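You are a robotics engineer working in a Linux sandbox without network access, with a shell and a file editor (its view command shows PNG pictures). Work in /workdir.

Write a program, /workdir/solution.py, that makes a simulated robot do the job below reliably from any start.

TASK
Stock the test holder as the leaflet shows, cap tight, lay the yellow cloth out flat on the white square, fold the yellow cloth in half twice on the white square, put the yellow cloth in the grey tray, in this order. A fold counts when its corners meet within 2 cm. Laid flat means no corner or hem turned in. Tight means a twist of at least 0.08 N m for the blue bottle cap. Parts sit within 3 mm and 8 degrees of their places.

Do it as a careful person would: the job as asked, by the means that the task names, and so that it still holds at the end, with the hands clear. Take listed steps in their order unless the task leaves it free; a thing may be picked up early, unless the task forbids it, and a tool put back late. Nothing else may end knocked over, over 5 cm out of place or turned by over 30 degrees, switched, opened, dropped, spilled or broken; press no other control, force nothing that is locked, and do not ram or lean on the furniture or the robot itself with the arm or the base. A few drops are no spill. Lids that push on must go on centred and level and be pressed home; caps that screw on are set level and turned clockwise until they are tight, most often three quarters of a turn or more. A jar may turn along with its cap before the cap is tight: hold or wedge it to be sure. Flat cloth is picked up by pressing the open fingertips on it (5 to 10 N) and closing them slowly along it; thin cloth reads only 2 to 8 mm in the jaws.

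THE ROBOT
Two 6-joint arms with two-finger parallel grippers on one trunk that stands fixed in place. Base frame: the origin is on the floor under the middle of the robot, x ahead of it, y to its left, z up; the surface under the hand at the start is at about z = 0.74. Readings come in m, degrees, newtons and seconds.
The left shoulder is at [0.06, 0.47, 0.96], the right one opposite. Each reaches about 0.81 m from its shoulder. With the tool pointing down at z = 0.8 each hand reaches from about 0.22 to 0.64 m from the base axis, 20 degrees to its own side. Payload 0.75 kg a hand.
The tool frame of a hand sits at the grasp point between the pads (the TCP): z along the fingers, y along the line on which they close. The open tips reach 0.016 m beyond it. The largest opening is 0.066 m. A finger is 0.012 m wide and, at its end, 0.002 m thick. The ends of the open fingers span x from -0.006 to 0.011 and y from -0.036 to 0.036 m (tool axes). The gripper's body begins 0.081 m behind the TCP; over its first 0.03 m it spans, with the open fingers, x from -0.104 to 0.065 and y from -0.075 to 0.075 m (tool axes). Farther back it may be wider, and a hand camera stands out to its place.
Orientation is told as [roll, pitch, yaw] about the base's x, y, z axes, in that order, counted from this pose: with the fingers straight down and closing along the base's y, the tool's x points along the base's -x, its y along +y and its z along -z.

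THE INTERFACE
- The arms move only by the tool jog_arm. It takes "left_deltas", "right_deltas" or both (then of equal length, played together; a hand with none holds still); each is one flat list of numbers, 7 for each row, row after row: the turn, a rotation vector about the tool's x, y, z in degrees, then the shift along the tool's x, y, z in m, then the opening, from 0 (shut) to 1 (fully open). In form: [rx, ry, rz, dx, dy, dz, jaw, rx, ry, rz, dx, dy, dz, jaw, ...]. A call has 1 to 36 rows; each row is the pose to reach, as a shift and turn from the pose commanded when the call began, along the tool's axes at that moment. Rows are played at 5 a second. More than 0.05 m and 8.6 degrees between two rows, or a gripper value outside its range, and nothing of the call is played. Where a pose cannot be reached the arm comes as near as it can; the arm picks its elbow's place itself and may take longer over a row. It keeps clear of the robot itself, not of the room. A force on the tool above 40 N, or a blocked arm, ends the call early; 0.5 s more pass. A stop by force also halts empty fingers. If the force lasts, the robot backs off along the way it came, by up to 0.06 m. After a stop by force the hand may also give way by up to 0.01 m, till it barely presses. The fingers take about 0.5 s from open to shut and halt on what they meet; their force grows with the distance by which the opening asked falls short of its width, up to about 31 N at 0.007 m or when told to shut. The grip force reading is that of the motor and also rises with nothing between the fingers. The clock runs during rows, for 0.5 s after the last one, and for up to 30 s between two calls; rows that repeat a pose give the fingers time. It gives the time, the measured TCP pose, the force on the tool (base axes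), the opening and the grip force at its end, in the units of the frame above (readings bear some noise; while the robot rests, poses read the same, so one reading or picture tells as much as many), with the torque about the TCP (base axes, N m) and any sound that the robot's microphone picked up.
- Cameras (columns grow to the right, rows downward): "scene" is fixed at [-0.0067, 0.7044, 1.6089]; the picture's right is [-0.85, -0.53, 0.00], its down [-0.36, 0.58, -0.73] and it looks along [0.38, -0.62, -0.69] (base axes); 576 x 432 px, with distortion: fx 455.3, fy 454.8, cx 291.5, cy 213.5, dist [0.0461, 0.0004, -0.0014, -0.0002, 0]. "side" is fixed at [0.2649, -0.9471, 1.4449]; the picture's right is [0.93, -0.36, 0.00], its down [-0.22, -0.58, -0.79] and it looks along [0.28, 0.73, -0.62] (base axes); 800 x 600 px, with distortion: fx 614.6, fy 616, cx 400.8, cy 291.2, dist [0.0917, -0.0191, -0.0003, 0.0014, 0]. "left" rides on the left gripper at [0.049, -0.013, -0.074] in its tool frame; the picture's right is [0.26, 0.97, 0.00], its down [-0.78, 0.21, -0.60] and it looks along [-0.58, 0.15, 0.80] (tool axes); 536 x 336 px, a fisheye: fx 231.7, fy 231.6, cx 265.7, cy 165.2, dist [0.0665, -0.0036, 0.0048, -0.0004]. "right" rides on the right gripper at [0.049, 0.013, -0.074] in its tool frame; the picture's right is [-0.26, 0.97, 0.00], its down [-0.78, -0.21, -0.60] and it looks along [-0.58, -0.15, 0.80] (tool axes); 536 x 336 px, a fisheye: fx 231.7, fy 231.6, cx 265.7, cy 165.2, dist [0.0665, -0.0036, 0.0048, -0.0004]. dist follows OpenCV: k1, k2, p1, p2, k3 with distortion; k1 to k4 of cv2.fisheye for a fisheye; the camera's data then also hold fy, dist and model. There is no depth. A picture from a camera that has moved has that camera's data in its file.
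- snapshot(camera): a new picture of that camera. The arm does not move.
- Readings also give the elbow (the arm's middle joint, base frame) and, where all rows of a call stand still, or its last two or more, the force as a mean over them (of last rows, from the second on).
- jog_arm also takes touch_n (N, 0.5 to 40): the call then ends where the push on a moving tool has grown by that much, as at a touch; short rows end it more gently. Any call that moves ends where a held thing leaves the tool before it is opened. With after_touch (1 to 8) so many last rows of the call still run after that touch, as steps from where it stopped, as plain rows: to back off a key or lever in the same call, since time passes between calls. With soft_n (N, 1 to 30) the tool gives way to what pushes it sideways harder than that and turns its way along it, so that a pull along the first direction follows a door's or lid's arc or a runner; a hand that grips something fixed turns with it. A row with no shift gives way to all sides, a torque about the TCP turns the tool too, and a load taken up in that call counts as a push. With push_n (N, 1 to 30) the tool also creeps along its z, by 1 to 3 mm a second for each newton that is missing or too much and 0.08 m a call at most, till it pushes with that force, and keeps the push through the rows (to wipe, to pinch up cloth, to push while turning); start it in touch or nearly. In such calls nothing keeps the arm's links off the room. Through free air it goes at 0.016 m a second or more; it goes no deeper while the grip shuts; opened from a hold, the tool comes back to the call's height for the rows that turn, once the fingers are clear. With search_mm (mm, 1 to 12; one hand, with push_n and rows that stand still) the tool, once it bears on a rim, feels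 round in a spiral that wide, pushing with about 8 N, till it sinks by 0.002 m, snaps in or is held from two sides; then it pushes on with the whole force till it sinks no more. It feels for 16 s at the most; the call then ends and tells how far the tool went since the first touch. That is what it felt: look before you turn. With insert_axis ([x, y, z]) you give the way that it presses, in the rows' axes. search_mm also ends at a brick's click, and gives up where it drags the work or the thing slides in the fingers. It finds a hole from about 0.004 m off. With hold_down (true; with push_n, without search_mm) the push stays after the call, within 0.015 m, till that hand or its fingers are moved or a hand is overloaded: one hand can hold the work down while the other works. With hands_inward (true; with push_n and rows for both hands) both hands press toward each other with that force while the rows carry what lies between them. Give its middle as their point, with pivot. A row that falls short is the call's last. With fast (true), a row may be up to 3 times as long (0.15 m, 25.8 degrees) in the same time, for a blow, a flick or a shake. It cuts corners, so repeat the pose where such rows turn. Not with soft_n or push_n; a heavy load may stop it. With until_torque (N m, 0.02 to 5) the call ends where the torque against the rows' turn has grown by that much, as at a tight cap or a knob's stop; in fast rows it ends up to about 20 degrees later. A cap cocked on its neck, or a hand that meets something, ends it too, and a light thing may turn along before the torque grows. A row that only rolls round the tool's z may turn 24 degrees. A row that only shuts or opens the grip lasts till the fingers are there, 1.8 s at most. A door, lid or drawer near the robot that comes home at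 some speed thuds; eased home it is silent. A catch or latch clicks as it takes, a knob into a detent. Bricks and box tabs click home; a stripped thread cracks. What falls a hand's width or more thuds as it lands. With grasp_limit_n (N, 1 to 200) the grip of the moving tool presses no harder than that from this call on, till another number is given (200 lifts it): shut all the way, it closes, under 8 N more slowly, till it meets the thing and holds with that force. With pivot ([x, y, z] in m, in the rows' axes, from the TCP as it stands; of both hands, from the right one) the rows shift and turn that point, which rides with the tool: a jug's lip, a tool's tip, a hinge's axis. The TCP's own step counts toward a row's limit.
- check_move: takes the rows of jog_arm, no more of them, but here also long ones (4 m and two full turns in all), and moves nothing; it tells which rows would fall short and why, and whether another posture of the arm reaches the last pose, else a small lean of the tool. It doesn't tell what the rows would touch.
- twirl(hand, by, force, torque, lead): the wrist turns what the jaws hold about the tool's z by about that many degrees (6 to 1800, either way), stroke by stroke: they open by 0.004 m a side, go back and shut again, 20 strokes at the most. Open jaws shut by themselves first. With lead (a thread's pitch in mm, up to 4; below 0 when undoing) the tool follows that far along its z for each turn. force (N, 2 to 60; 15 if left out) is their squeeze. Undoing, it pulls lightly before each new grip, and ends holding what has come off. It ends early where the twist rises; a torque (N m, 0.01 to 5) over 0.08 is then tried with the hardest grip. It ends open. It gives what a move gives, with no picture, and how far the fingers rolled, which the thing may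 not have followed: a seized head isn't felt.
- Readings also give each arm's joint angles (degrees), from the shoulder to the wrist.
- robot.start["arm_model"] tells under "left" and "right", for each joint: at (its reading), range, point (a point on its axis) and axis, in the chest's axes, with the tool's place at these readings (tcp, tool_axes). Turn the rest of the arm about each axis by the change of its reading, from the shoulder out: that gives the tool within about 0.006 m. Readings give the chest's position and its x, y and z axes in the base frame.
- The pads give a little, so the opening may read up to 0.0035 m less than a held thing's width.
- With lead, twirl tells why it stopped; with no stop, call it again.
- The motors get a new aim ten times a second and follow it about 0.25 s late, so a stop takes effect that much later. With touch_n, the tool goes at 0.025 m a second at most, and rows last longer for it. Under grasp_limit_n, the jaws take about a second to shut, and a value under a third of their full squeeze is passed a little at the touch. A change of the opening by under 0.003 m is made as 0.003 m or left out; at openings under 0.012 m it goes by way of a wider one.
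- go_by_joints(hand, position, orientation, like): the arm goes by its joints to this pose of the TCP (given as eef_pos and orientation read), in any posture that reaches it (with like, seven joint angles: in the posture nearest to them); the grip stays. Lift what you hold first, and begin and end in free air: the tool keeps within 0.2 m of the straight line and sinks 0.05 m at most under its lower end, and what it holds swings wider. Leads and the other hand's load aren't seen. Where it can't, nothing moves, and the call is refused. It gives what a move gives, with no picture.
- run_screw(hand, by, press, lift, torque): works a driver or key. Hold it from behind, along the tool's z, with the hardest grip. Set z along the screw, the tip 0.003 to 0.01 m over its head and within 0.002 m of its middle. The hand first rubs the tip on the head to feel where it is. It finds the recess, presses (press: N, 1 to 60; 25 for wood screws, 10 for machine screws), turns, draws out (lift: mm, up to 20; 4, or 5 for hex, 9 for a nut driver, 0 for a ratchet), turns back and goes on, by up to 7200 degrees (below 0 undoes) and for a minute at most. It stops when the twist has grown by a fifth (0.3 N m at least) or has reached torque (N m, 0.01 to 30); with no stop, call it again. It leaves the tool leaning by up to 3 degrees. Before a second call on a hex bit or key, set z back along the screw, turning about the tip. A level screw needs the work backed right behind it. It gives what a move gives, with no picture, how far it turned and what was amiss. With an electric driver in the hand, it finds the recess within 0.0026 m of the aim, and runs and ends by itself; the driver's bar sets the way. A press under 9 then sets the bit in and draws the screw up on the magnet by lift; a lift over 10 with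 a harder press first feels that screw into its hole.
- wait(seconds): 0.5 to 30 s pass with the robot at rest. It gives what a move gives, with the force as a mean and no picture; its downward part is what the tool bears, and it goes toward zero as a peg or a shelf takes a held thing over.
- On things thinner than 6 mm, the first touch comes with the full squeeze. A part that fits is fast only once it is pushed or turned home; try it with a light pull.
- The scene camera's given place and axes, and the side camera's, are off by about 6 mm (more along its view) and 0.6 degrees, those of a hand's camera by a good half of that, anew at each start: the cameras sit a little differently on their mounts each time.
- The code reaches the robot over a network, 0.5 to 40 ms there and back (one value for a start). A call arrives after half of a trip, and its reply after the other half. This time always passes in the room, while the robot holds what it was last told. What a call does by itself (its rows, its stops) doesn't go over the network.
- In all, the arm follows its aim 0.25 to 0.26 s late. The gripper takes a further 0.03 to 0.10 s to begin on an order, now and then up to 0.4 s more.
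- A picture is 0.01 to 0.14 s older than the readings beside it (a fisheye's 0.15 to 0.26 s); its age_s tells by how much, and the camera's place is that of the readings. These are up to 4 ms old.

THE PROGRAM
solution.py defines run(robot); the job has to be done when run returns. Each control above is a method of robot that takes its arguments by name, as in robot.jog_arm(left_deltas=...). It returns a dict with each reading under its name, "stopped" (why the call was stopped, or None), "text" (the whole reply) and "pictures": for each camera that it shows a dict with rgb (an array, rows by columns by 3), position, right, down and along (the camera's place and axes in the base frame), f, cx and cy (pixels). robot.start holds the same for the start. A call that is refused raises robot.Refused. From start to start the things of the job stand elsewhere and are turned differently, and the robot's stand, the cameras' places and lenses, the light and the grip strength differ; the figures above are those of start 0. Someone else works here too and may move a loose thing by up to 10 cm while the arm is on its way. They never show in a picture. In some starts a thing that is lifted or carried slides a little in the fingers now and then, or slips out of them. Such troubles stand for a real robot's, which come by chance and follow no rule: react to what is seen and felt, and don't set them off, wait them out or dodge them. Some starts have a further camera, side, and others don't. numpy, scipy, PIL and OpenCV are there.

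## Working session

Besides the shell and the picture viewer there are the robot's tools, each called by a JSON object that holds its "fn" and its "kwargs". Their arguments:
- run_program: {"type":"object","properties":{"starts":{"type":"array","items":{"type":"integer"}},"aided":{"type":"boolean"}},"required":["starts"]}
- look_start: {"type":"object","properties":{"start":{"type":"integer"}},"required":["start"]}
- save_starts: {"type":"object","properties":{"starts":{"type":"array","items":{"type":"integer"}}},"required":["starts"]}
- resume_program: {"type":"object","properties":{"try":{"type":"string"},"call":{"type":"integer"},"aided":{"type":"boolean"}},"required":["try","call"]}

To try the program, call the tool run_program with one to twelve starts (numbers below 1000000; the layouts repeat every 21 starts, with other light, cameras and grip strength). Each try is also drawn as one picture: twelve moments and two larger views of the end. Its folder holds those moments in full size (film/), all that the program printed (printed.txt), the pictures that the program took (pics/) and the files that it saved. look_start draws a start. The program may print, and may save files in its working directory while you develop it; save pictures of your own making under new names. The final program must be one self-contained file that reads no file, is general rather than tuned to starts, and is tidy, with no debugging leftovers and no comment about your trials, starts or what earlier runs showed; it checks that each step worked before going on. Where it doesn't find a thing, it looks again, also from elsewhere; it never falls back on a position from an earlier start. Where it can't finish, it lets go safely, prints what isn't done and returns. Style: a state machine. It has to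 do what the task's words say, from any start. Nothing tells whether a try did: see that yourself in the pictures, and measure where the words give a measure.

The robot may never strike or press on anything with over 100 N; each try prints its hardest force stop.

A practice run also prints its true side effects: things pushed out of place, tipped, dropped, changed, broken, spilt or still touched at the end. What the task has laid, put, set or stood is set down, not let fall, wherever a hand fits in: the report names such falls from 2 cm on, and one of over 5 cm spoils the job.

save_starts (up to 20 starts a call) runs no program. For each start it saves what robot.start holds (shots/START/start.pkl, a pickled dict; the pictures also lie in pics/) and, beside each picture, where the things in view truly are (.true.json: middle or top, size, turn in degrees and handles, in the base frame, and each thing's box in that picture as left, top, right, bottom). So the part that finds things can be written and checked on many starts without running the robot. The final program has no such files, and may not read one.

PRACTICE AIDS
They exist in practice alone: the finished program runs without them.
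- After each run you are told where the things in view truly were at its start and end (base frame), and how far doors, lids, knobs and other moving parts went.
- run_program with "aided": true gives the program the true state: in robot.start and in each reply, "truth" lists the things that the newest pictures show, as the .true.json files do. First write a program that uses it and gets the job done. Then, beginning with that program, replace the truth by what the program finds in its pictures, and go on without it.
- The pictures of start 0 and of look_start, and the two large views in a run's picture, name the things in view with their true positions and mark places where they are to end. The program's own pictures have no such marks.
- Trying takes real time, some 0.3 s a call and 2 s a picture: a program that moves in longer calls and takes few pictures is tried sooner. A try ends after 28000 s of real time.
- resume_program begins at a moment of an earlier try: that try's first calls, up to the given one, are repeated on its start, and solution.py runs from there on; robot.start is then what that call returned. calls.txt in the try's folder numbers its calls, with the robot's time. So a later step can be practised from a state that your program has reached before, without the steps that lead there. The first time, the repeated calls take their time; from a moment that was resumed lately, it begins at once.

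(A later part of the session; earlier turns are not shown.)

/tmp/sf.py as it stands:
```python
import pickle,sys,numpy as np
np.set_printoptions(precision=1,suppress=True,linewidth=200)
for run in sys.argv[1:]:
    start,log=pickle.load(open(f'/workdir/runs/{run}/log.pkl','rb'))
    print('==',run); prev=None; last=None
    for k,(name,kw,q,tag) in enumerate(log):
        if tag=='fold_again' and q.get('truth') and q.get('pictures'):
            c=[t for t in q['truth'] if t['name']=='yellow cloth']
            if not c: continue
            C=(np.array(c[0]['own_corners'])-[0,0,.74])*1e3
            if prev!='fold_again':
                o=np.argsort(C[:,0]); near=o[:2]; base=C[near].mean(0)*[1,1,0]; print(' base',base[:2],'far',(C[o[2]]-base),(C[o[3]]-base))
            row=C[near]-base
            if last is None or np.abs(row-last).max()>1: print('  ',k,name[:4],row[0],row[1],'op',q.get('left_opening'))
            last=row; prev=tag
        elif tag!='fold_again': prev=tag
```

{"fn": "run_program", "kwargs": {"starts": [296,297,298,299,300,301,302,303,304,305,306,308], "aided": true}}

```text
start 296: the program ran to its end; ended at 838 s after 421 calls; force stops 0; side effects: wj wipe is still touched; picture: runs/080_start296/film.png
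truly, at the start (base frame, m): cleaner bottle middle [0.612, -0.317, 0.776], turned 20.0 degrees; black loupe middle [0.719, -0.291, 0.755], turned 46.0 degrees; orange brush middle [0.652, -0.107, 0.745], turned 159.0 degrees; green test cell middle [0.715, -0.377, 0.765], turned -28.0 degrees; green test cell middle [0.64, -0.222, 0.765], turned -161.0 degrees; green test cell middle [0.668, -0.452, 0.765], turned 160.0 degrees; blue bottle cap middle [0.504, -0.081, 0.747], turned -51.0 degrees; yellow cloth middle [0.432, -0.211, 0.761], its own corners [[0.395, -0.139, 0.741], [0.36, -0.226, 0.741], [0.415, -0.286, 0.742], [0.481, -0.215, 0.747]], 27% lying open; white square top [0.485, 0.09, 0.74], turned -90.0 degrees; grey tray top [0.409, -0.452, 0.743], turned -85.0 degrees; grey tray middle [0.409, -0.452, 0.751], turned -85.0 degrees; green safe speaker middle [0.397, -0.586, 0.756], turned -90.0 degrees; silver power switch middle [0.355, -0.586, 0.757], turned -90.0 degrees; green safe speaker middle [0.397, -0.622, 0.756], turned -90.0 degrees; silver power switch middle [0.355, -0.622, 0.757], turned -90.0 degrees; white parts board middle [0.375, -0.64, 0.747], turned -90.0 degrees
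truly, at the end (base frame, m): cleaner bottle middle [0.612, -0.317, 0.776], turned 20.0 degrees; black loupe middle [0.719, -0.291, 0.755], turned 46.0 degrees; orange brush middle [0.652, -0.107, 0.745], turned 159.0 degrees; green test cell middle [0.715, -0.377, 0.765], turned -28.0 degrees; green test cell middle [0.64, -0.222, 0.765], turned -161.0 degrees; green test cell middle [0.668, -0.452, 0.765], turned 160.0 degrees; blue bottle cap middle [0.465, -0.088, 0.752], turned 130.0 degrees; yellow cloth middle [0.365, 0.034, 0.745], its own corners [[0.313, 0.153, 0.741], [0.317, -0.095, 0.741], [0.453, -0.099, 0.754], [0.468, 0.156, 0.741]], 63% lying open; white square top [0.485, 0.09, 0.74], turned -90.0 degrees; grey tray top [0.409, -0.452, 0.743], turned -85.0 degrees; blue t-shirt middle [0.555, 0.417, 0.757], its own corners (two of the hem, then the upper outer ends) [[0.4, 0.239, 0.767], [0.652, 0.361, 0.796], [0.694, 0.41, 0.799], [0.354, 0.541, 0.744]], the middle of its top edge [0.637, 0.537, 0.757], 30% lying open; grey tray middle [0.409, -0.452, 0.751], turned -85.0 degrees

start 297: the program ran to its end; ended at 986 s after 646 calls; force stops 0; side effects: wj wipe is still touched; picture: runs/080_start297/film.png
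truly, at the start (base frame, m): cleaner bottle middle [0.45, -0.081, 0.776], turned -176.0 degrees; black loupe middle [0.512, -0.114, 0.755], turned 139.0 degrees; orange brush middle [0.586, -0.102, 0.745], turned 160.0 degrees; green test cell middle [0.583, -0.276, 0.765], turned -158.0 degrees; green test cell middle [0.673, -0.412, 0.765], turned 40.0 degrees; green test cell middle [0.497, -0.253, 0.765], turned -17.0 degrees; blue bottle cap middle [0.584, -0.194, 0.747], turned -2.0 degrees; yellow cloth middle [0.344, -0.179, 0.759], its own corners [[0.311, -0.104, 0.741], [0.269, -0.196, 0.741], [0.311, -0.248, 0.742], [0.42, -0.181, 0.741]], 27% lying open; white square top [0.435, 0.09, 0.74], turned -90.0 degrees; grey tray top [0.382, -0.415, 0.743], turned -89.0 degrees; grey tray middle [0.382, -0.415, 0.751], turned -89.0 degrees; green safe speaker middle [0.347, -0.586, 0.756], turned -90.0 degrees; silver power switch middle [0.305, -0.586, 0.757], turned -90.0 degrees; green safe speaker middle [0.347, -0.622, 0.756], turned -90.0 degrees; silver power switch middle [0.305, -0.622, 0.757], turned -90.0 degrees; green safe speaker middle [0.347, -0.658, 0.756], turned -90.0 degrees
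truly, at the end (base frame, m): cleaner bottle middle [0.587, 0.007, 0.757], turned -29.0 degrees; black loupe middle [0.526, -0.121, 0.755], turned 121.0 degrees; orange brush middle [0.603, -0.109, 0.745], turned 154.0 degrees; green test cell middle [0.583, -0.276, 0.765], turned -158.0 degrees; green test cell middle [0.673, -0.412, 0.765], turned 40.0 degrees; green test cell middle [0.497, -0.253, 0.765], turned -17.0 degrees; blue bottle cap middle [0.584, -0.194, 0.747], turned -2.0 degrees; yellow cloth middle [0.447, 0.058, 0.742], its own corners [[0.329, 0.198, 0.74], [0.312, -0.055, 0.744], [0.56, -0.081, 0.752], [0.578, 0.171, 0.741]], 96% lying open; white square top [0.435, 0.09, 0.74], turned -90.0 degrees; grey tray top [0.382, -0.415, 0.743], turned -89.0 degrees; green safe speaker middle [0.347, -0.586, 0.756], turned -90.0 degrees; silver power switch middle [0.305, -0.586, 0.757], turned -90.0 degrees; green safe speaker middle [0.347, -0.622, 0.756], turned -90.0 degrees; silver power switch middle [0.305, -0.622, 0.757], turned -90.0 degrees; grey tray middle [0.382, -0.415, 0.751], turned -89.0 degrees; green safe speaker middle [0.347, -0.658, 0.756], turned -90.0 degrees

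start 298: the program ran to its end; ended at 948 s after 591 calls; force stops 0; side effects: none; picture: runs/080_start298/film.png
truly, at the start (base frame, m): cleaner bottle middle [0.569, -0.221, 0.776], turned -24.0 degrees; black loupe middle [0.658, 0.072, 0.755], turned -139.0 degrees; orange brush middle [0.59, -0.083, 0.745], turned 173.0 degrees; green test cell middle [0.593, -0.411, 0.765], turned 3.0 degrees; green test cell middle [0.554, -0.154, 0.765], turned 102.0 degrees; green test cell middle [0.635, -0.148, 0.765], turned -33.0 degrees; blue bottle cap middle [0.527, 0.001, 0.747], turned -139.0 degrees; yellow cloth middle [0.359, -0.083, 0.759], its own corners [[0.318, -0.013, 0.741], [0.306, -0.11, 0.741], [0.356, -0.18, 0.741], [0.435, -0.053, 0.741]], 28% lying open; white square top [0.435, 0.19, 0.74], turned -90.0 degrees; grey tray top [0.351, -0.321, 0.743], turned -92.0 degrees; grey tray middle [0.351, -0.321, 0.751], turned -92.0 degrees; silver power switch middle [0.305, -0.486, 0.757], turned -90.0 degrees; green safe speaker middle [0.347, -0.486, 0.756], turned -90.0 degrees; silver power switch middle [0.305, -0.522, 0.757], turned -90.0 degrees; green safe speaker middle [0.347, -0.522, 0.756], turned -90.0 degrees; white parts board middle [0.325, -0.54, 0.747], turned -90.0 degrees
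truly, at the end (base frame, m): cleaner bottle middle [0.569, -0.221, 0.776], turned -24.0 degrees; black loupe middle [0.658, 0.072, 0.755], turned -139.0 degrees; orange brush middle [0.611, -0.086, 0.745], turned -7.0 degrees; green test cell middle [0.593, -0.411, 0.765], turned 3.0 degrees; green test cell middle [0.554, -0.154, 0.765], turned 102.0 degrees; green test cell middle [0.635, -0.148, 0.765], turned -33.0 degrees; blue bottle cap middle [0.608, 0.05, 0.747], turned -48.0 degrees; yellow cloth middle [0.334, 0.039, 0.743], its own corners [[0.25, 0.178, 0.741], [0.25, -0.076, 0.741], [0.439, -0.096, 0.741], [0.455, 0.157, 0.741]], 78% lying open; white square top [0.435, 0.19, 0.74], turned -90.0 degrees; grey tray top [0.351, -0.321, 0.743], turned -92.0 degrees; grey tray middle [0.351, -0.321, 0.751], turned -92.0 degrees; silver power switch middle [0.305, -0.486, 0.757], turned -90.0 degrees; green safe speaker middle [0.347, -0.486, 0.756], turned -90.0 degrees; blue t-shirt middle [0.505, 0.517, 0.757], its own corners (two of the hem, then the upper outer ends) [[0.35, 0.339, 0.767], [0.602, 0.461, 0.796], [0.644, 0.51, 0.799], [0.304, 0.641, 0.744]], the middle of its top edge [0.587, 0.637, 0.757], 30% lying open

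start 299: the program ran to its end; ended at 799 s after 502 calls; force stops 0; side effects: none; picture: runs/080_start299/film.png
truly, at the start (base frame, m): cleaner bottle middle [0.637, -0.376, 0.776], turned -72.0 degrees; black loupe middle [0.616, -0.499, 0.755], turned 135.0 degrees; orange brush middle [0.564, -0.127, 0.745], turned -179.0 degrees; green test cell middle [0.54, -0.357, 0.765], turned 7.0 degrees; green test cell middle [0.657, -0.323, 0.765], turned 22.0 degrees; green test cell middle [0.514, -0.209, 0.765], turned 102.0 degrees; blue bottle cap middle [0.66, -0.197, 0.747], turned -155.0 degrees; yellow cloth middle [0.39, -0.141, 0.76], its own corners [[0.358, -0.048, 0.741], [0.304, -0.153, 0.748], [0.351, -0.224, 0.741], [0.462, -0.125, 0.741]], 32% lying open; white square top [0.435, 0.09, 0.74], turned -90.0 degrees; grey tray top [0.355, -0.458, 0.743], turned -93.0 degrees; grey tray middle [0.355, -0.458, 0.751], turned -93.0 degrees; green safe speaker middle [0.347, -0.586, 0.756], turned -90.0 degrees; silver power switch middle [0.305, -0.586, 0.757], turned -90.0 degrees; green safe speaker middle [0.347, -0.622, 0.756], turned -90.0 degrees; silver power switch middle [0.305, -0.622, 0.757], turned -90.0 degrees; white parts board middle [0.325, -0.64, 0.747], turned -90.0 degrees
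truly, at the end (base frame, m): cleaner bottle middle [0.637, -0.376, 0.776], turned -72.0 degrees; black loupe middle [0.616, -0.499, 0.755], turned 135.0 degrees; orange brush middle [0.564, -0.127, 0.745], turned -179.0 degrees; green test cell middle [0.54, -0.357, 0.765], turned 7.0 degrees; green test cell middle [0.657, -0.323, 0.765], turned 22.0 degrees; green test cell middle [0.514, -0.209, 0.765], turned 102.0 degrees; blue bottle cap middle [0.66, -0.197, 0.747], turned -155.0 degrees; yellow cloth middle [0.358, -0.452, 0.748], its own corners [[0.325, -0.373, 0.753], [0.329, -0.397, 0.755], [0.307, -0.387, 0.75], [0.331, -0.372, 0.753]], 27% lying open; white square top [0.435, 0.09, 0.74], turned -90.0 degrees; grey tray top [0.355, -0.458, 0.743], turned -93.0 degrees; silver power switch middle [0.305, -0.658, 0.757], turned -90.0 degrees; silver power switch middle [0.305, -0.622, 0.757], turned -90.0 degrees; silver power switch middle [0.305, -0.694, 0.757], turned -90.0 degrees; silver power switch middle [0.305, -0.586, 0.757], turned -90.0 degrees; green safe speaker middle [0.347, -0.658, 0.756], turned -90.0 degrees; green safe speaker middle [0.347, -0.622, 0.756], turned -90.0 degrees

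start 300: the program ran to its end; ended at 922 s after 574 calls; force stops 0; side effects: wj wipe is still touched; picture: runs/080_start300/film.png
truly, at the start (base frame, m): cleaner bottle middle [0.618, 0.063, 0.776], turned 121.0 degrees; black loupe middle [0.602, -0.254, 0.755], turned -174.0 degrees; orange brush middle [0.608, -0.128, 0.745], turned 167.0 degrees; green test cell middle [0.534, -0.172, 0.765], turned 75.0 degrees; green test cell middle [0.674, -0.495, 0.765], turned 153.0 degrees; green test cell middle [0.661, -0.172, 0.765], turned 8.0 degrees; blue bottle cap middle [0.471, -0.144, 0.747], turned 136.0 degrees; yellow cloth middle [0.39, -0.142, 0.759], its own corners [[0.314, -0.067, 0.741], [0.306, -0.149, 0.741], [0.335, -0.207, 0.748], [0.419, -0.18, 0.746]], 29% lying open; white square top [0.435, 0.09, 0.74], turned -90.0 degrees; grey tray top [0.368, -0.437, 0.743], turned -101.0 degrees; grey tray middle [0.368, -0.437, 0.751], turned -101.0 degrees; green safe speaker middle [0.347, -0.586, 0.756], turned -90.0 degrees; silver power switch middle [0.305, -0.586, 0.757], turned -90.0 degrees; green safe speaker middle [0.347, -0.622, 0.756], turned -90.0 degrees; silver power switch middle [0.305, -0.622, 0.757], turned -90.0 degrees; white parts board middle [0.325, -0.64, 0.747], turned -90.0 degrees
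truly, at the end (base frame, m): cleaner bottle middle [0.618, 0.063, 0.776], turned 121.0 degrees; black loupe middle [0.602, -0.254, 0.755], turned -174.0 degrees; orange brush middle [0.608, -0.128, 0.745], turned 167.0 degrees; green test cell middle [0.534, -0.172, 0.765], turned 75.0 degrees; green test cell middle [0.674, -0.495, 0.765], turned 153.0 degrees; green test cell middle [0.661, -0.172, 0.765], turned 8.0 degrees; blue bottle cap middle [0.471, -0.144, 0.747], turned 136.0 degrees; yellow cloth middle [0.476, 0.038, 0.748], its own corners [[0.402, 0.119, 0.742], [0.413, 0.105, 0.772], [0.506, -0.039, 0.741], [0.569, 0.056, 0.741]], 33% lying open; white square top [0.435, 0.09, 0.74], turned -90.0 degrees; grey tray top [0.368, -0.437, 0.743], turned -101.0 degrees; blue t-shirt middle [0.505, 0.417, 0.757], its own corners (two of the hem, then the upper outer ends) [[0.35, 0.239, 0.767], [0.602, 0.361, 0.796], [0.644, 0.41, 0.799], [0.304, 0.541, 0.744]], the middle of its top edge [0.587, 0.537, 0.757], 30% lying open; leaflet middle [0.809, -0.266, 0.873], turned -87.0 degrees; grey tray middle [0.368, -0.437, 0.751], turned -101.0 degrees

start 301: the program ran to its end; ended at 1057 s after 658 calls; force stops 0; side effects: none; picture: runs/080_start301/film.png
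truly, at the start (base frame, m): cleaner bottle middle [0.535, 0.045, 0.776], turned -6.0 degrees; black loupe middle [0.648, -0.158, 0.755], turned 10.0 degrees; orange brush middle [0.615, 0.121, 0.745], turned 168.0 degrees; green test cell middle [0.562, -0.135, 0.765], turned 77.0 degrees; green test cell middle [0.616, -0.233, 0.765], turned 146.0 degrees; green test cell middle [0.492, -0.155, 0.765], turned -34.0 degrees; blue bottle cap middle [0.708, 0.201, 0.747], turned 61.0 degrees; yellow cloth middle [0.37, 0.026, 0.755], its own corners [[0.317, 0.101, 0.741], [0.299, 0.004, 0.741], [0.351, -0.064, 0.741], [0.458, 0.054, 0.741]], 32% lying open; white square top [0.435, 0.29, 0.74], turned -90.0 degrees; grey tray top [0.369, -0.245, 0.743], turned -90.0 degrees; bare safe cover middle [0.355, -0.765, 0.749], turned -90.0 degrees; bare safe cover middle [0.355, -0.61, 0.749], turned -90.0 degrees; silver power switch middle [0.305, -0.494, 0.757], turned -90.0 degrees; green safe speaker middle [0.347, -0.494, 0.756], turned -90.0 degrees; bare safe cover middle [0.535, -0.765, 0.749], turned -90.0 degrees; silver power switch middle [0.305, -0.458, 0.757], turned -90.0 degrees
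truly, at the end (base frame, m): cleaner bottle middle [0.539, 0.047, 0.776], turned -13.0 degrees; black loupe middle [0.648, -0.158, 0.755], turned 10.0 degrees; orange brush middle [0.629, 0.118, 0.745], turned 169.0 degrees; green test cell middle [0.562, -0.135, 0.765], turned 77.0 degrees; green test cell middle [0.616, -0.233, 0.765], turned 146.0 degrees; green test cell middle [0.492, -0.155, 0.765], turned -34.0 degrees; blue bottle cap middle [0.708, 0.201, 0.747], turned 61.0 degrees; yellow cloth middle [0.416, 0.068, 0.742], its own corners [[0.546, 0.193, 0.741], [0.291, 0.183, 0.741], [0.291, -0.06, 0.741], [0.535, -0.053, 0.741]], 94% lying open; white square top [0.435, 0.29, 0.74], turned -90.0 degrees; grey tray top [0.369, -0.245, 0.743], turned -90.0 degrees; grey tray middle [0.369, -0.245, 0.751], turned -90.0 degrees; green safe speaker middle [0.347, -0.386, 0.756], turned -90.0 degrees; silver power switch middle [0.305, -0.386, 0.757], turned -90.0 degrees; green safe speaker middle [0.347, -0.422, 0.756], turned -90.0 degrees; silver power switch middle [0.305, -0.422, 0.757], turned -90.0 degrees; white parts board middle [0.325, -0.44, 0.747], turned -90.0 degrees

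start 302: the program ran to its end; ended at 994 s after 600 calls; force stops 1, the hardest at 41 N; side effects: none; picture: runs/080_start302/film.png
truly, at the start (base frame, m): cleaner bottle middle [0.558, -0.158, 0.776], turned 9.0 degrees; black loupe middle [0.626, -0.383, 0.755], turned 43.0 degrees; orange brush middle [0.614, 0.062, 0.745], turned 151.0 degrees; green test cell middle [0.592, -0.101, 0.765], turned -90.0 degrees; green test cell middle [0.627, -0.273, 0.765], turned 44.0 degrees; green test cell middle [0.508, -0.202, 0.765], turned -108.0 degrees; blue bottle cap middle [0.619, -0.219, 0.747], turned 4.0 degrees; yellow cloth middle [0.371, -0.04, 0.764], its own corners [[0.355, 0.029, 0.741], [0.305, -0.061, 0.741], [0.345, -0.109, 0.746], [0.435, -0.011, 0.741]], 25% lying open; white square top [0.435, 0.19, 0.74], turned -90.0 degrees; grey tray top [0.369, -0.341, 0.743], turned -89.0 degrees; grey tray middle [0.369, -0.341, 0.751], turned -89.0 degrees; green safe speaker middle [0.347, -0.486, 0.756], turned -90.0 degrees; green safe speaker middle [0.347, -0.522, 0.756], turned -90.0 degrees; silver power switch middle [0.305, -0.486, 0.757], turned -90.0 degrees; silver power switch middle [0.305, -0.522, 0.757], turned -90.0 degrees; green safe speaker middle [0.347, -0.558, 0.756], turned -90.0 degrees
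truly, at the end (base frame, m): cleaner bottle middle [0.558, -0.158, 0.776], turned 9.0 degrees; black loupe middle [0.626, -0.383, 0.755], turned 43.0 degrees; orange brush middle [0.63, 0.053, 0.745], turned -29.0 degrees; green test cell middle [0.592, -0.101, 0.765], turned -90.0 degrees; green test cell middle [0.627, -0.273, 0.765], turned 44.0 degrees; green test cell middle [0.508, -0.202, 0.765], turned -108.0 degrees; blue bottle cap middle [0.619, -0.219, 0.747], turned 4.0 degrees; yellow cloth middle [0.432, 0.125, 0.743], its own corners [[0.559, 0.183, 0.745], [0.309, 0.172, 0.755], [0.302, 0.17, 0.741], [0.55, 0.192, 0.752]], 50% lying open; white square top [0.435, 0.19, 0.74], turned -90.0 degrees; grey tray top [0.369, -0.341, 0.743], turned -89.0 degrees; blue t-shirt middle [0.505, 0.517, 0.757], its own corners (two of the hem, then the upper outer ends) [[0.35, 0.339, 0.767], [0.602, 0.461, 0.796], [0.644, 0.51, 0.799], [0.304, 0.641, 0.744]], the middle of its top edge [0.587, 0.637, 0.757], 30% lying open; leaflet middle [0.787, -0.122, 0.873], turned -91.0 degrees

start 303: the program ran to its end; ended at 1005 s after 614 calls; force stops 0; side effects: none; picture: runs/080_start303/film.png
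truly, at the start (base frame, m): cleaner bottle middle [0.559, -0.221, 0.776], turned 163.0 degrees; black loupe middle [0.621, 0.003, 0.755], turned -69.0 degrees; orange brush middle [0.639, -0.094, 0.745], turned 164.0 degrees; green test cell middle [0.58, -0.318, 0.765], turned 53.0 degrees; green test cell middle [0.538, -0.13, 0.765], turned 150.0 degrees; green test cell middle [0.666, -0.165, 0.765], turned -96.0 degrees; blue bottle cap middle [0.671, -0.452, 0.747], turned -171.0 degrees; yellow cloth middle [0.414, -0.223, 0.757], its own corners [[0.374, -0.148, 0.741], [0.335, -0.24, 0.748], [0.38, -0.318, 0.746], [0.501, -0.217, 0.741]], 31% lying open; white square top [0.435, 0.09, 0.74], turned -90.0 degrees; grey tray top [0.357, -0.426, 0.743], turned -83.0 degrees; folded blue t-shirt middle [0.454, 0.736, 0.769], turned -89.0 degrees; folded blue t-shirt middle [0.459, 0.742, 0.75], turned -91.0 degrees; blue t-shirt middle [0.505, 0.417, 0.757], its own corners (two of the hem, then the upper outer ends) [[0.35, 0.239, 0.767], [0.602, 0.361, 0.796], [0.644, 0.41, 0.799], [0.304, 0.541, 0.744]], the middle of its top edge [0.587, 0.537, 0.757], 30% lying open; grey tray middle [0.357, -0.426, 0.751], turned -83.0 degrees; green safe speaker middle [0.347, -0.586, 0.756], turned -90.0 degrees; silver power switch middle [0.305, -0.586, 0.757], turned -90.0 degrees
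truly, at the end (base frame, m): cleaner bottle middle [0.559, -0.221, 0.776], turned 163.0 degrees; black loupe middle [0.621, 0.003, 0.755], turned -69.0 degrees; orange brush middle [0.639, -0.094, 0.745], turned 164.0 degrees; green test cell middle [0.58, -0.318, 0.765], turned 53.0 degrees; green test cell middle [0.509, -0.138, 0.747], turned 105.0 degrees; green test cell middle [0.666, -0.165, 0.765], turned -96.0 degrees; blue bottle cap middle [0.671, -0.452, 0.747], turned -171.0 degrees; yellow cloth middle [0.45, 0.053, 0.743], its own corners [[0.561, 0.175, 0.743], [0.401, 0.171, 0.749], [0.438, -0.055, 0.75], [0.568, -0.066, 0.741]], 75% lying open; white square top [0.435, 0.09, 0.74], turned -90.0 degrees; grey tray top [0.357, -0.426, 0.743], turned -83.0 degrees; blue t-shirt middle [0.505, 0.417, 0.757], its own corners (two of the hem, then the upper outer ends) [[0.35, 0.239, 0.767], [0.602, 0.361, 0.796], [0.644, 0.41, 0.799], [0.304, 0.541, 0.744]], the middle of its top edge [0.587, 0.537, 0.757], 30% lying open; grey tray middle [0.357, -0.426, 0.751], turned -83.0 degrees

start 304: the program ran to its end; ended at 923 s after 561 calls; force stops 0; side effects: wj wipe is still touched; picture: runs/080_start304/film.png
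truly, at the start (base frame, m): cleaner bottle middle [0.61, -0.25, 0.776], turned -19.0 degrees; black loupe middle [0.549, -0.187, 0.755], turned 160.0 degrees; orange brush middle [0.633, -0.099, 0.745], turned 160.0 degrees; green test cell middle [0.476, 0.021, 0.765], turned -178.0 degrees; green test cell middle [0.476, -0.265, 0.765], turned -162.0 degrees; green test cell middle [0.542, 0.006, 0.765], turned -61.0 degrees; blue bottle cap middle [0.502, -0.037, 0.747], turned -15.0 degrees; yellow cloth middle [0.363, -0.093, 0.757], its own corners [[0.356, -0.013, 0.741], [0.308, -0.088, 0.741], [0.33, -0.181, 0.741], [0.457, -0.091, 0.74]], 26% lying open; white square top [0.435, 0.19, 0.74], turned -90.0 degrees; grey tray top [0.365, -0.345, 0.743], turned -90.0 degrees; grey tray middle [0.365, -0.345, 0.751], turned -90.0 degrees; green safe speaker middle [0.347, -0.486, 0.756], turned -90.0 degrees; silver power switch middle [0.305, -0.486, 0.757], turned -90.0 degrees; green safe speaker middle [0.347, -0.522, 0.756], turned -90.0 degrees; silver power switch middle [0.305, -0.522, 0.757], turned -90.0 degrees; green safe speaker middle [0.347, -0.558, 0.756], turned -90.0 degrees
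truly, at the end (base frame, m): cleaner bottle middle [0.61, -0.25, 0.776], turned -19.0 degrees; black loupe middle [0.549, -0.187, 0.755], turned 160.0 degrees; orange brush middle [0.633, -0.099, 0.745], turned 160.0 degrees; green test cell middle [0.539, 0.041, 0.747], turned -120.0 degrees; green test cell middle [0.476, -0.265, 0.765], turned -162.0 degrees; green test cell middle [0.447, 0.25, 0.747], turned 36.0 degrees; blue bottle cap middle [0.566, -0.015, 0.747], turned 51.0 degrees; yellow cloth middle [0.476, 0.115, 0.746], its own corners [[0.586, 0.254, 0.743], [0.365, 0.234, 0.741], [0.394, -0.022, 0.744], [0.559, 0.003, 0.741]], 81% lying open; white square top [0.435, 0.19, 0.74], turned -90.0 degrees; grey tray top [0.365, -0.345, 0.743], turned -90.0 degrees; blue t-shirt middle [0.505, 0.517, 0.757], its own corners (two of the hem, then the upper outer ends) [[0.35, 0.339, 0.767], [0.602, 0.461, 0.796], [0.644, 0.51, 0.799], [0.304, 0.641, 0.744]], the middle of its top edge [0.587, 0.637, 0.757], 30% lying open; grey tray middle [0.365, -0.345, 0.751], turned -90.0 degrees; leaflet middle [0.813, -0.144, 0.873], turned -88.0 degrees

start 305: the program ran to its end; ended at 984 s after 599 calls; force stops 0; side effects: none; picture: runs/080_start305/film.png
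truly, at the start (base frame, m): cleaner bottle middle [0.536, -0.027, 0.776], turned -150.0 degrees; black loupe middle [0.56, -0.093, 0.755], turned -1.0 degrees; orange brush middle [0.644, 0.083, 0.745], turned -154.0 degrees; green test cell middle [0.481, -0.048, 0.765], turned 105.0 degrees; green test cell middle [0.557, -0.214, 0.765], turned 167.0 degrees; green test cell middle [0.647, -0.263, 0.765], turned -12.0 degrees; blue bottle cap middle [0.615, -0.078, 0.747], turned -133.0 degrees; yellow cloth middle [0.418, -0.134, 0.759], its own corners [[0.39, -0.067, 0.741], [0.351, -0.146, 0.741], [0.384, -0.208, 0.741], [0.489, -0.104, 0.741]], 27% lying open; white square top [0.435, 0.19, 0.74], turned -90.0 degrees; grey tray top [0.358, -0.337, 0.743], turned -88.0 degrees; grey tray middle [0.358, -0.337, 0.751], turned -88.0 degrees; green safe speaker middle [0.347, -0.486, 0.756], turned -90.0 degrees; silver power switch middle [0.305, -0.486, 0.757], turned -90.0 degrees; green safe speaker middle [0.347, -0.522, 0.756], turned -90.0 degrees; silver power switch middle [0.305, -0.522, 0.757], turned -90.0 degrees
truly, at the end (base frame, m): cleaner bottle middle [0.555, -0.007, 0.776], turned -171.0 degrees; black loupe middle [0.56, -0.093, 0.755], turned -1.0 degrees; orange brush middle [0.644, 0.083, 0.745], turned -154.0 degrees; green test cell middle [0.454, -0.012, 0.747], turned 102.0 degrees; green test cell middle [0.557, -0.214, 0.765], turned 167.0 degrees; green test cell middle [0.647, -0.263, 0.765], turned -12.0 degrees; blue bottle cap middle [0.615, -0.078, 0.747], turned -133.0 degrees; yellow cloth middle [0.337, 0.038, 0.744], its own corners [[0.453, 0.162, 0.747], [0.247, 0.167, 0.741], [0.249, -0.089, 0.741], [0.444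, -0.083, 0.741]], 78% lying open; white square top [0.435, 0.19, 0.74], turned -90.0 degrees; grey tray top [0.358, -0.337, 0.743], turned -88.0 degrees; grey tray middle [0.358, -0.337, 0.751], turned -88.0 degrees; silver power switch middle [0.305, -0.486, 0.757], turned -90.0 degrees; green safe speaker middle [0.347, -0.486, 0.756], turned -90.0 degrees; blue t-shirt middle [0.505, 0.517, 0.757], its own corners (two of the hem, then the upper outer ends) [[0.35, 0.339, 0.767], [0.602, 0.461, 0.796], [0.644, 0.51, 0.799], [0.304, 0.641, 0.744]], the middle of its top edge [0.587, 0.637, 0.757], 30% lying open

start 306: the program ran to its end; ended at 867 s after 481 calls; force stops 1, the hardest at 41 N; side effects: wj wipe is still touched; picture: runs/080_start306/film.png
truly, at the start (base frame, m): cleaner bottle middle [0.423, 0.107, 0.776], turned 155.0 degrees; black loupe middle [0.574, -0.07, 0.755], turned -97.0 degrees; orange brush middle [0.618, 0.092, 0.745], turned -144.0 degrees; green test cell middle [0.657, -0.089, 0.765], turned 81.0 degrees; green test cell middle [0.53, -0.062, 0.765], turned -113.0 degrees; green test cell middle [0.575, 0.009, 0.765], turned 152.0 degrees; blue bottle cap middle [0.548, 0.053, 0.747], turned -167.0 degrees; yellow cloth middle [0.326, -0.004, 0.759], its own corners [[0.277, 0.09, 0.741], [0.265, -0.003, 0.741], [0.275, -0.083, 0.741], [0.416, -0.004, 0.74]], 28% lying open; white square top [0.435, 0.29, 0.74], turned -90.0 degrees; grey tray top [0.344, -0.216, 0.743], turned -89.0 degrees; grey tray middle [0.344, -0.216, 0.751], turned -89.0 degrees; silver power switch middle [0.305, -0.386, 0.757], turned -90.0 degrees; green safe speaker middle [0.347, -0.386, 0.756], turned -90.0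 degrees; silver power switch middle [0.305, -0.422, 0.757], turned -90.0 degrees; green safe speaker middle [0.347, -0.422, 0.756], turned -90.0 degrees; white parts board middle [0.325, -0.44, 0.747], turned -90.0 degrees
truly, at the end (base frame, m): cleaner bottle middle [0.655, 0.292, 0.757], turned 46.0 degrees; black loupe middle [0.574, -0.07, 0.755], turned -97.0 degrees; orange brush middle [0.636, 0.105, 0.745], turned 35.0 degrees; green test cell middle [0.657, -0.089, 0.765], turned 81.0 degrees; green test cell middle [0.542, -0.059, 0.765], turned -98.0 degrees; green test cell middle [0.545, 0.013, 0.747], turned 85.0 degrees; blue bottle cap middle [0.503, 0.03, 0.747], turned 170.0 degrees; yellow cloth middle [0.294, 0.024, 0.758], its own corners [[0.429, 0.11, 0.745], [0.242, 0.16, 0.756], [0.25, -0.092, 0.766], [0.32, -0.063, 0.741]], 59% lying open; white square top [0.435, 0.29, 0.74], turned -90.0 degrees; grey tray top [0.344, -0.216, 0.743], turned -89.0 degrees; grey tray middle [0.344, -0.216, 0.751], turned -89.0 degrees; silver power switch middle [0.305, -0.386, 0.757], turned -90.0 degrees; green safe speaker middle [0.347, -0.386, 0.756], turned -90.0 degrees; silver power switch middle [0.305, -0.422, 0.757], turned -90.0 degrees; green safe speaker middle [0.347, -0.422, 0.756], turned -90.0 degrees; white parts board middle [0.325, -0.44, 0.747], turned -90.0 degrees

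start 308: the program ran to its end; ended at 1022 s after 554 calls; force stops 0; side effects: none; picture: runs/080_start308/film.png
truly, at the start (base frame, m): cleaner bottle middle [0.62, -0.133, 0.776], turned 95.0 degrees; black loupe middle [0.568, -0.022, 0.755], turned -55.0 degrees; orange brush middle [0.63, 0.132, 0.745], turned 143.0 degrees; green test cell middle [0.585, 0.063, 0.765], turned -113.0 degrees; green test cell middle [0.573, -0.08, 0.765], turned -6.0 degrees; green test cell middle [0.618, -0.247, 0.765], turned 86.0 degrees; blue bottle cap middle [0.422, 0.12, 0.747], turned 139.0 degrees; yellow cloth middle [0.371, -0.02, 0.758], its own corners [[0.343, 0.065, 0.741], [0.296, -0.027, 0.741], [0.349, -0.087, 0.741], [0.435, -0.058, 0.741]], 28% lying open; white square top [0.435, 0.29, 0.74], turned -90.0 degrees; grey tray top [0.366, -0.24, 0.743], turned -96.0 degrees; grey tray middle [0.366, -0.24, 0.751], turned -96.0 degrees; silver power switch middle [0.305, -0.386, 0.757], turned -90.0 degrees; green safe speaker middle [0.347, -0.386, 0.756], turned -90.0 degrees; silver power switch middle [0.305, -0.422, 0.757], turned -90.0 degrees; green safe speaker middle [0.347, -0.422, 0.756], turned -90.0 degrees; white parts board middle [0.325, -0.44, 0.747], turned -90.0 degrees
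truly, at the end (base frame, m): cleaner bottle middle [0.62, -0.133, 0.776], turned 95.0 degrees; black loupe middle [0.568, -0.022, 0.755], turned -55.0 degrees; orange brush middle [0.63, 0.132, 0.745], turned 143.0 degrees; green test cell middle [0.615, 0.059, 0.747], turned -98.0 degrees; green test cell middle [0.573, -0.08, 0.765], turned -6.0 degrees; green test cell middle [0.618, -0.247, 0.765], turned 86.0 degrees; blue bottle cap middle [0.421, 0.136, 0.747], turned 166.0 degrees; yellow cloth middle [0.317, 0.023, 0.746], its own corners [[0.453, 0.119, 0.746], [0.4, -0.08, 0.744], [0.216, -0.051, 0.709], [0.262, 0.146, 0.759]], 61% lying open; white square top [0.435, 0.29, 0.74], turned -90.0 degrees; grey tray top [0.366, -0.24, 0.743], turned -96.0 degrees; grey tray middle [0.366, -0.24, 0.751], turned -96.0 degrees; silver power switch middle [0.305, -0.386, 0.757], turned -90.0 degrees; green safe speaker middle [0.347, -0.386, 0.756], turned -90.0 degrees; silver power switch middle [0.305, -0.422, 0.757], turned -90.0 degrees; green safe speaker middle [0.347, -0.422, 0.756], turned -90.0 degrees; white parts board middle [0.325, -0.44, 0.747], turned -90.0 degrees
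```

```bash
cd /workdir; for r in runs/080_*; do echo "== $r"; grep -E "^   (Tow|Lay|Slide|Lift|FirstFold|SecondFold|Stow) |@ left|^[a-z].*|STOWED|TIME" $r/out.txt | grep -vE "^(RESUMED|END)" | awk '{ if ($1=="@") print "\n"$0; else if ($0 ~ /^   [A-Z]/) printf "%s ", $1; else printf "[%s] ", substr($0,1,70) }'; echo; done | cut -c1-900; cat /tmp/sq.py
```

```text
== runs/080_start296
Tow Lay Lay Lay Lay Lay Lay Lay Lay Lay Lay Lay Lay [TIME LIMIT] 
== runs/080_start297
Tow Tow Lay Lay Tow Lay Lay Lay Lay Slide Slide Slide Lay Slide Slide Slide Slide Slide [the hands find no way to fold the cloth] Slide Slide [the hands find no way to fold the cloth] Lay Slide Slide Slide Slide Slide Slide [TIME LIMIT] 
== runs/080_start298
Tow Lay Lay Lay Lay Slide Slide Slide Slide Slide FirstFold Lay Slide Lay Slide Slide Slide Lay Slide Slide Slide Lay [TIME LIMIT] 
== runs/080_start299
Tow Lay Slide Slide FirstFold SecondFold 
    @ left 220 18.2 18.2 top 29 [0,59,5] [16,38,3] [-50,36,16] [-54,41,22] max 73
Lay Tow Lay Tow Lay Slide Slide FirstFold SecondFold 
    @ left 466 18.2 17.5 top 28 [17,55,4] [-4,43,11] [-3,58,2] [19,50,1] max 26
Stow [STOWED 34.79023380279541] 
== runs/080_start300
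Tow Lay Slide Slide Slide FirstFold SecondFold [a corner was left behind] Lay Slide Slide Slide Slide Slide Slide FirstFold Lay Tow Lay Tow Lay Tow Lay [TIME LIMIT] 
== runs/080_start301
Tow Lay Slide Lay Slide Slide Lay Slide Slide Lay Slide Slide Lay Slide Slide Lay Slide Slide Lay Slide Slide Lay Slide Slide Lay Slide [TIME LIMIT] 
== runs/080_start302
Tow Lay [spread: the left arm was stopped in row 3 (left hand): the force on th] Tow Lay Lay Lay Lay Tow Lay Slide Slide Slide FirstFold Lay Slide Slide Slide Slide FirstFold SecondFold [the fingers did not get hold of both layers] Lay [TIME LIMIT] 
== runs/080_start303
Tow Lay Lay Slide Slide Slide FirstFold Lay Slide Lay Lay Lay Slide Slide FirstFold [fold: the fingers did not get hold of the cloth] Slide Lay Slide Slide Slide FirstFold Lay Slide Lay [TIME LIMIT] 
== runs/080_start304
Tow Lay Tow Lay Slide Lay Slide Slide Slide [the hands find no way to fold the cloth] Slide Slide FirstFold Lay Tow Lay Lay Lay Slide Slide Slide Lay [TIME LIMIT] 
== runs/080_start305
Tow Lay Slide Lay Slide Slide Slide Slide FirstFold Lay Tow Lay Tow Lay Slide Slide Slide Slide Slide Slide FirstFold [fold: the fingers did not get hold of the cloth] Slide Slide [the hands find no way to fold the cloth] Lay [TIME LIMIT] 
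== runs/080_start306
Tow Tow Lay [spread: the left arm was stopped in row 4 (left hand): the force on th] Lay Tow Lay Slide Slide Lay Lay Lay Tow Lay Lay Lay Lay [TIME LIMIT] 
== runs/080_start308
Tow Lay Tow Lay Lay [spread: the right arm was held back] Lay [spread: the right arm was held back] Lay [spread: the right arm was held back] Lay [spread: the right arm was held back] Tow [spread: the left arm was held back] Tow Lay Tow Lay Tow Lay Lay Lay [spread: the right arm was held back] Lay [spread: the right arm was held back] Tow [TIME LIMIT] 
import pickle,sys,numpy as np,cv2
tiles=[]
for a in sys.argv[1:]:
    run,lo,hi=a.split(':')
    for s in pickle.load(open(f'/workdir/runs/{run}/shots.pkl','rb')):
        if int(lo)<=s['call']<=int(hi):
            c=((s['centre']-[.18,-.72])/.002).round().astype(int); im=np.pad(s['im'],((90,90),(90,90),(0,0)))
            t=np.ascontiguousarray(im[c[1]:c[1]+180,c[0]:c[0]+180])
            for p in (s['true']['own_corners'] if s['true'] else []):
                u=((np.array(p[:2])-s['centre'])/.002+90).astype(int); cv2.circle(t,(int(u[0]),int(u[1])),2,(255,0,0),-1)
            for p,h in s['marks']:
                u=((p-s['centre'])/.002+90).astype(int); cv2.circle(t,(int(u[0]),int(u[1])),4,(0,0,255),1)
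            t=np.ascontiguousarray(np.rot90(t[::-1],1)); cv2.putText(t,f"{run[-3:]} {s['call']} {s['area']:.2f}",(2,12),0,.42,(255,255,255),1); tiles.append(t[...,::-1])
while len(tiles)%8: tiles.append(tiles[0]*0)
cv2.imwrite('/workdir/view/q.png',np.vstack([np.hstack(tiles[k:k+8]) for k in range(0,len(tiles),8)]))
```

```bash
cd /workdir; head -60 runs/080_start302/out.txt | cut -c1-220; python3 /tmp/sf.py $(ls runs | grep ^080) | cut -c1-150
```

```text
      sits bottle 0.38 0.19 [-0.028  0.171 -1.036]
      sits cap 0.13 0.05 [-0.506 -0.371 -1.521]
      sits loupe 0.43 0.25 [-0.339 -0.01  -2.207]
      sits brush 0.38 0.12 [ 0.24  -0.632 -2.46 ]
      sits cell 0.44 0.08 [0.316 0.238 0.128]
      sits cell 0.42 0.07 [ 0.237  0.683 -2.557]
      sits cell 0.36 0.07 [-0.299 -0.255 -1.817]
59 59.4 SURVEY bench 0.7408 sq [439, 185] aim [439, 179] tray [366, -346] seated 0 cell[625,-279,766] cap[618,-225,749] cell[507,-207,765] cell[592,-107,765] bottle[557,-164,778] brush[616,55,746]90 loupe[623,-390,757]
71 84.3 CLOTH None 0.24  [377, -51] -7 [132, 125, 127] [135, 106, 106] gaps [26, 24, 28, 8] sq 313 tray 381 
    true open 0.25 top 66 d3 [63, 89, 103, 133, 138, 139] dxy [62, 89, 103, 133, 138, 139] z [1, 1, 6, 1]
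   Tow 0.3 [('l', [422, -32], -41)] turn 9 way [0.543 0.84 ]
      took 0.046 [('l', 0.0022)]
92 124.4 CLOTH None 0.33  [476, 103] 38 [178, 194, 96] [84, 131, 108] gaps [38, 40, 31, 11] sq 206 tray 554 
    true open 0.34 top 46 d3 [68, 84, 94, 131, 133, 192] dxy [67, 84, 93, 131, 133, 192] z [1, 9, 1, 1]
   Lay 1.9 [('l', [516, 172], 58), ('r', [428, 44], -100)] turn 35 way [-1.  0.]
      closing stopped [('stopped in row 11 (right hand): the held thing left the tool; the commanded pose is now the measured one', 0.0281), ('stopped in row 11 (right hand): the held thing left the tool; the commanded p
      closing stopped [('stopped in row 4 (left hand): the held thing left the tool; the commanded pose is now the measured one', 0.0122), ('stopped in row 4 (left hand): the held thing left the tool; the commanded pose 
      took 0.046 [('l', 0.0022), ('r', 0.0)]
      closing stopped [('stopped in row 9 (right hand): the held thing left the tool; the commanded pose is now the measured one', 0.0448)]
      took 0.057999999999999996 [('r', 0.0022)]
      stretch 0.158 0.251 0.0022 0.0022
spread: the left arm was stopped in row 3 (left hand): the force on the tool passed its limit at 41 N (the readings are from after the stop); the commanded pose is now the measured one
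FAULT 116 [('l', 'stopped in row 3 (left hand): the force on the tool passed its limit a'), ('r', 'stopped in row 3 (left hand): the force on the tool passed its limit a')]
136 207.5 CLOTH None 0.43  [288, 31] 5 [55, 155, 71] [273, 246, 79] gaps [25, 33, 114, 77] sq 327 tray 516 
    true open 0.39 top 46 d3 [75, 113, 182, 185, 190, 278] dxy [75, 113, 181, 185, 190, 277] z [1, 15, 1, 1]
   Tow 0.8 [('l', [360, 28], -99)] turn 18 way [0.987 0.161]
      took 0.046 [('l', 0.0)]
      closing stopped [('stopped in row 8 (left hand): the held thing left the tool; the commanded pose is now the measured one', 0.0492)]
      took 0.057999999999999996 [('l', 0.0019)]
164 258.2 CLOTH None 0.58  [459, 50] 37 [135, 209, 212] [200, 187, 130] gaps [13, 12, 22, 75] sq 273 tray 562 
    true open 0.57 top 48 d3 [147, 181, 189, 215, 225, 283] dxy [147, 181, 189, 215, 225, 283] z [1, 1, 1, 6]
   Lay 2.3 [('l', [350, 92], -31), ('r', [446, -52], -53)] turn -34 way [-1.  0.]
      took 0.046 [('l', 0.0019), ('r', 0.0019)]
      stretch 0.177 0.212 0.0019 0.0019
192 313.7 CLOTH None 0.72  [350, 40] 2 [187, 197, 203] [250, 235, 216] gaps [3, 7, 17, 35] sq 270 tray 517 
    true open 0.69 top 26 d3 [182, 206, 213, 242, 287, 309] dxy [182, 206, 213, 242, 287, 309] z [1, 1, 2, 1]
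   Lay 0.8 [('l', [278, 142], -88), ('r', [284, -66], -88)] turn -2 way [-1.  0.]
      closing stopped [('stopped in row 17 (right hand): the held thing left the tool; the commanded pose is now the measured one', 0.0092), ('stopped in row 17 (right hand): the held thing left the tool; the commanded p
      took 0.046 [('l', 0.0019), ('r', 0.0026)]
      stretch 0.21 0.223 0.0019 0.0026
222 371.0 CLOTH None 0.63  [336, 33] -1 [171, 165, 161] [236, 247, 239] gaps [20, 18, 37, 3] sq 284 tray 521 
    true open 0.6 top 28 d3 [156, 169, 235, 250, 273, 309] dxy [156, 169, 235, 250, 273, 309] z [1, 1, 3, 1]
   Lay 1.1 [('l', [286, 142], 88), ('r', [282, -70], 88)] turn 1 way [-1.  0.]
      closing stopped [('stopped in row 8 (left hand): the held thing left the tool; the commanded pose is now the measured one', 0.0366), ('stopped in row 8 (left hand): the held thing left the tool; the commanded pose 
      closing stopped [('stopped in row 5 (left hand): the held thing left the tool; the commanded pose is now the measured one', 0.0174), ('stopped in row 5 (left hand): the held thing left the tool; the commanded pose 
      took 0.046 [('l', 0.0041), ('r', 0.0022)]
      stretch 0.215 0.227 0.0041 0.0022
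253 434.3 CLOTH None 0.55  [324, 45] 0 [127, 147, 151] [242, 239, 224] gaps [3, 3, 10, 38] sq 263 tray 527 
    true open 0.55 top 29 d3 [118, 152, 238, 252, 271, 287] dxy [118, 152, 238, 252, 271, 287] z [1, 1, 3, 1]
   Lay 0.9 [('l', [284, 158], 89), ('r', [286, -64], 89)] turn -1 way [-1.  0.]
      closing stopped [('stopped in row 8 (left hand): the held thing left the tool; the commanded pose is now the measured one', 0.0363), ('stopped in row 8 (left hand): the held thing left the tool; the commanded pose 
      closing stopped [('stopped in row 8 (right hand): the held thing left the tool; the commanded pose is now the measured one', 0.0118), ('stopped in row 8 (right hand): the held thing left the tool; the commanded pos
      closing stopped [('stopped in row 2 (left hand): the held thing left the tool; the commanded pose is now the measured one', 0.0037), ('stopped in row 2 (left hand): the held thing left the tool; the commanded pose 
      took 0.046 [('l', 0.0026), ('r', 0.0019)]
      stretch 0.224 0.239 0.0026 0.0019
287 495.0 CLOTH None 0.39  [304, 43] 2 [91, 105, 115] [251, 247, 228] gaps [10, 9, 20, 35] sq 269 tray 528 
    true open 0.38 top 34 d3 [92, 114, 213, 245, 252, 261] dxy [92, 114, 213, 245, 252, 261] z [1, 1, 6, 1]
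   Tow 1.2 [('l', [342, -36], -126)] turn 45 way [0.928 0.372]
      took 0.046 [('l', 0.0019)]
314 536.2 CLOTH None 0.6  [455, 36] 31 [96, 194, 178] [219, 233, 133] gaps [33, 6, 35, 92] sq 285 tray 563 
== 080_start296
== 080_start297
== 080_start298
== 080_start299
 base [302.5 156.5] far [248.5  17.5   5. ] [259.5  -6.5   3. ]
   197 snap [-2.5  1.5  7. ] [ 2.5 -1.5  2. ] op None
   208 snap [65.5  0.5 48. ] [66.5 -4.5 47. ] op None
   211 snap [82.5  4.5 97. ] [83.5 -0.5 96. ] op None
   214 snap [130.5   5.5  84. ] [131.5   0.5  83. ] op None
 base [304. 157.] far [249.  13.   7.] [264. -11.   1.]
   443 snap [-7.  0.  1.] [7. 0. 4.] op None
   454 snap [68. -6. 35.] [65.  0. 49.] op None
   457 snap [85. -7. 87.] [ 85.   1. 100.] op None
   460 snap [135.  -4.  75.] [135.   4.  88.] op None
== 080_start300
 base [305.5 176.5] far [252.5   4.5   1. ] [260.5 -15.5   4. ]
   213 snap [-2.5 -0.5  2. ] [2.5 0.5 2. ] op None
   224 snap [67.5 -1.5 48. ] [68.5 -5.5 47. ] op None
   227 snap [89.5  1.5 98. ] [90.5 -3.5 97. ] op None
== 080_start301
== 080_start302
 base [306.5 177. ] far [243.5  14.   13. ] [263.5 -15.    1. ]
   558 snap [-9.5  0.   1. ] [9.5 0.  4. ] op None
   575 snap [ 7.5 -7.  22. ] [65.5  1.  39. ] op None
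== 080_start303
== 080_start304
== 080_start305
== 080_start306
== 080_start308
```

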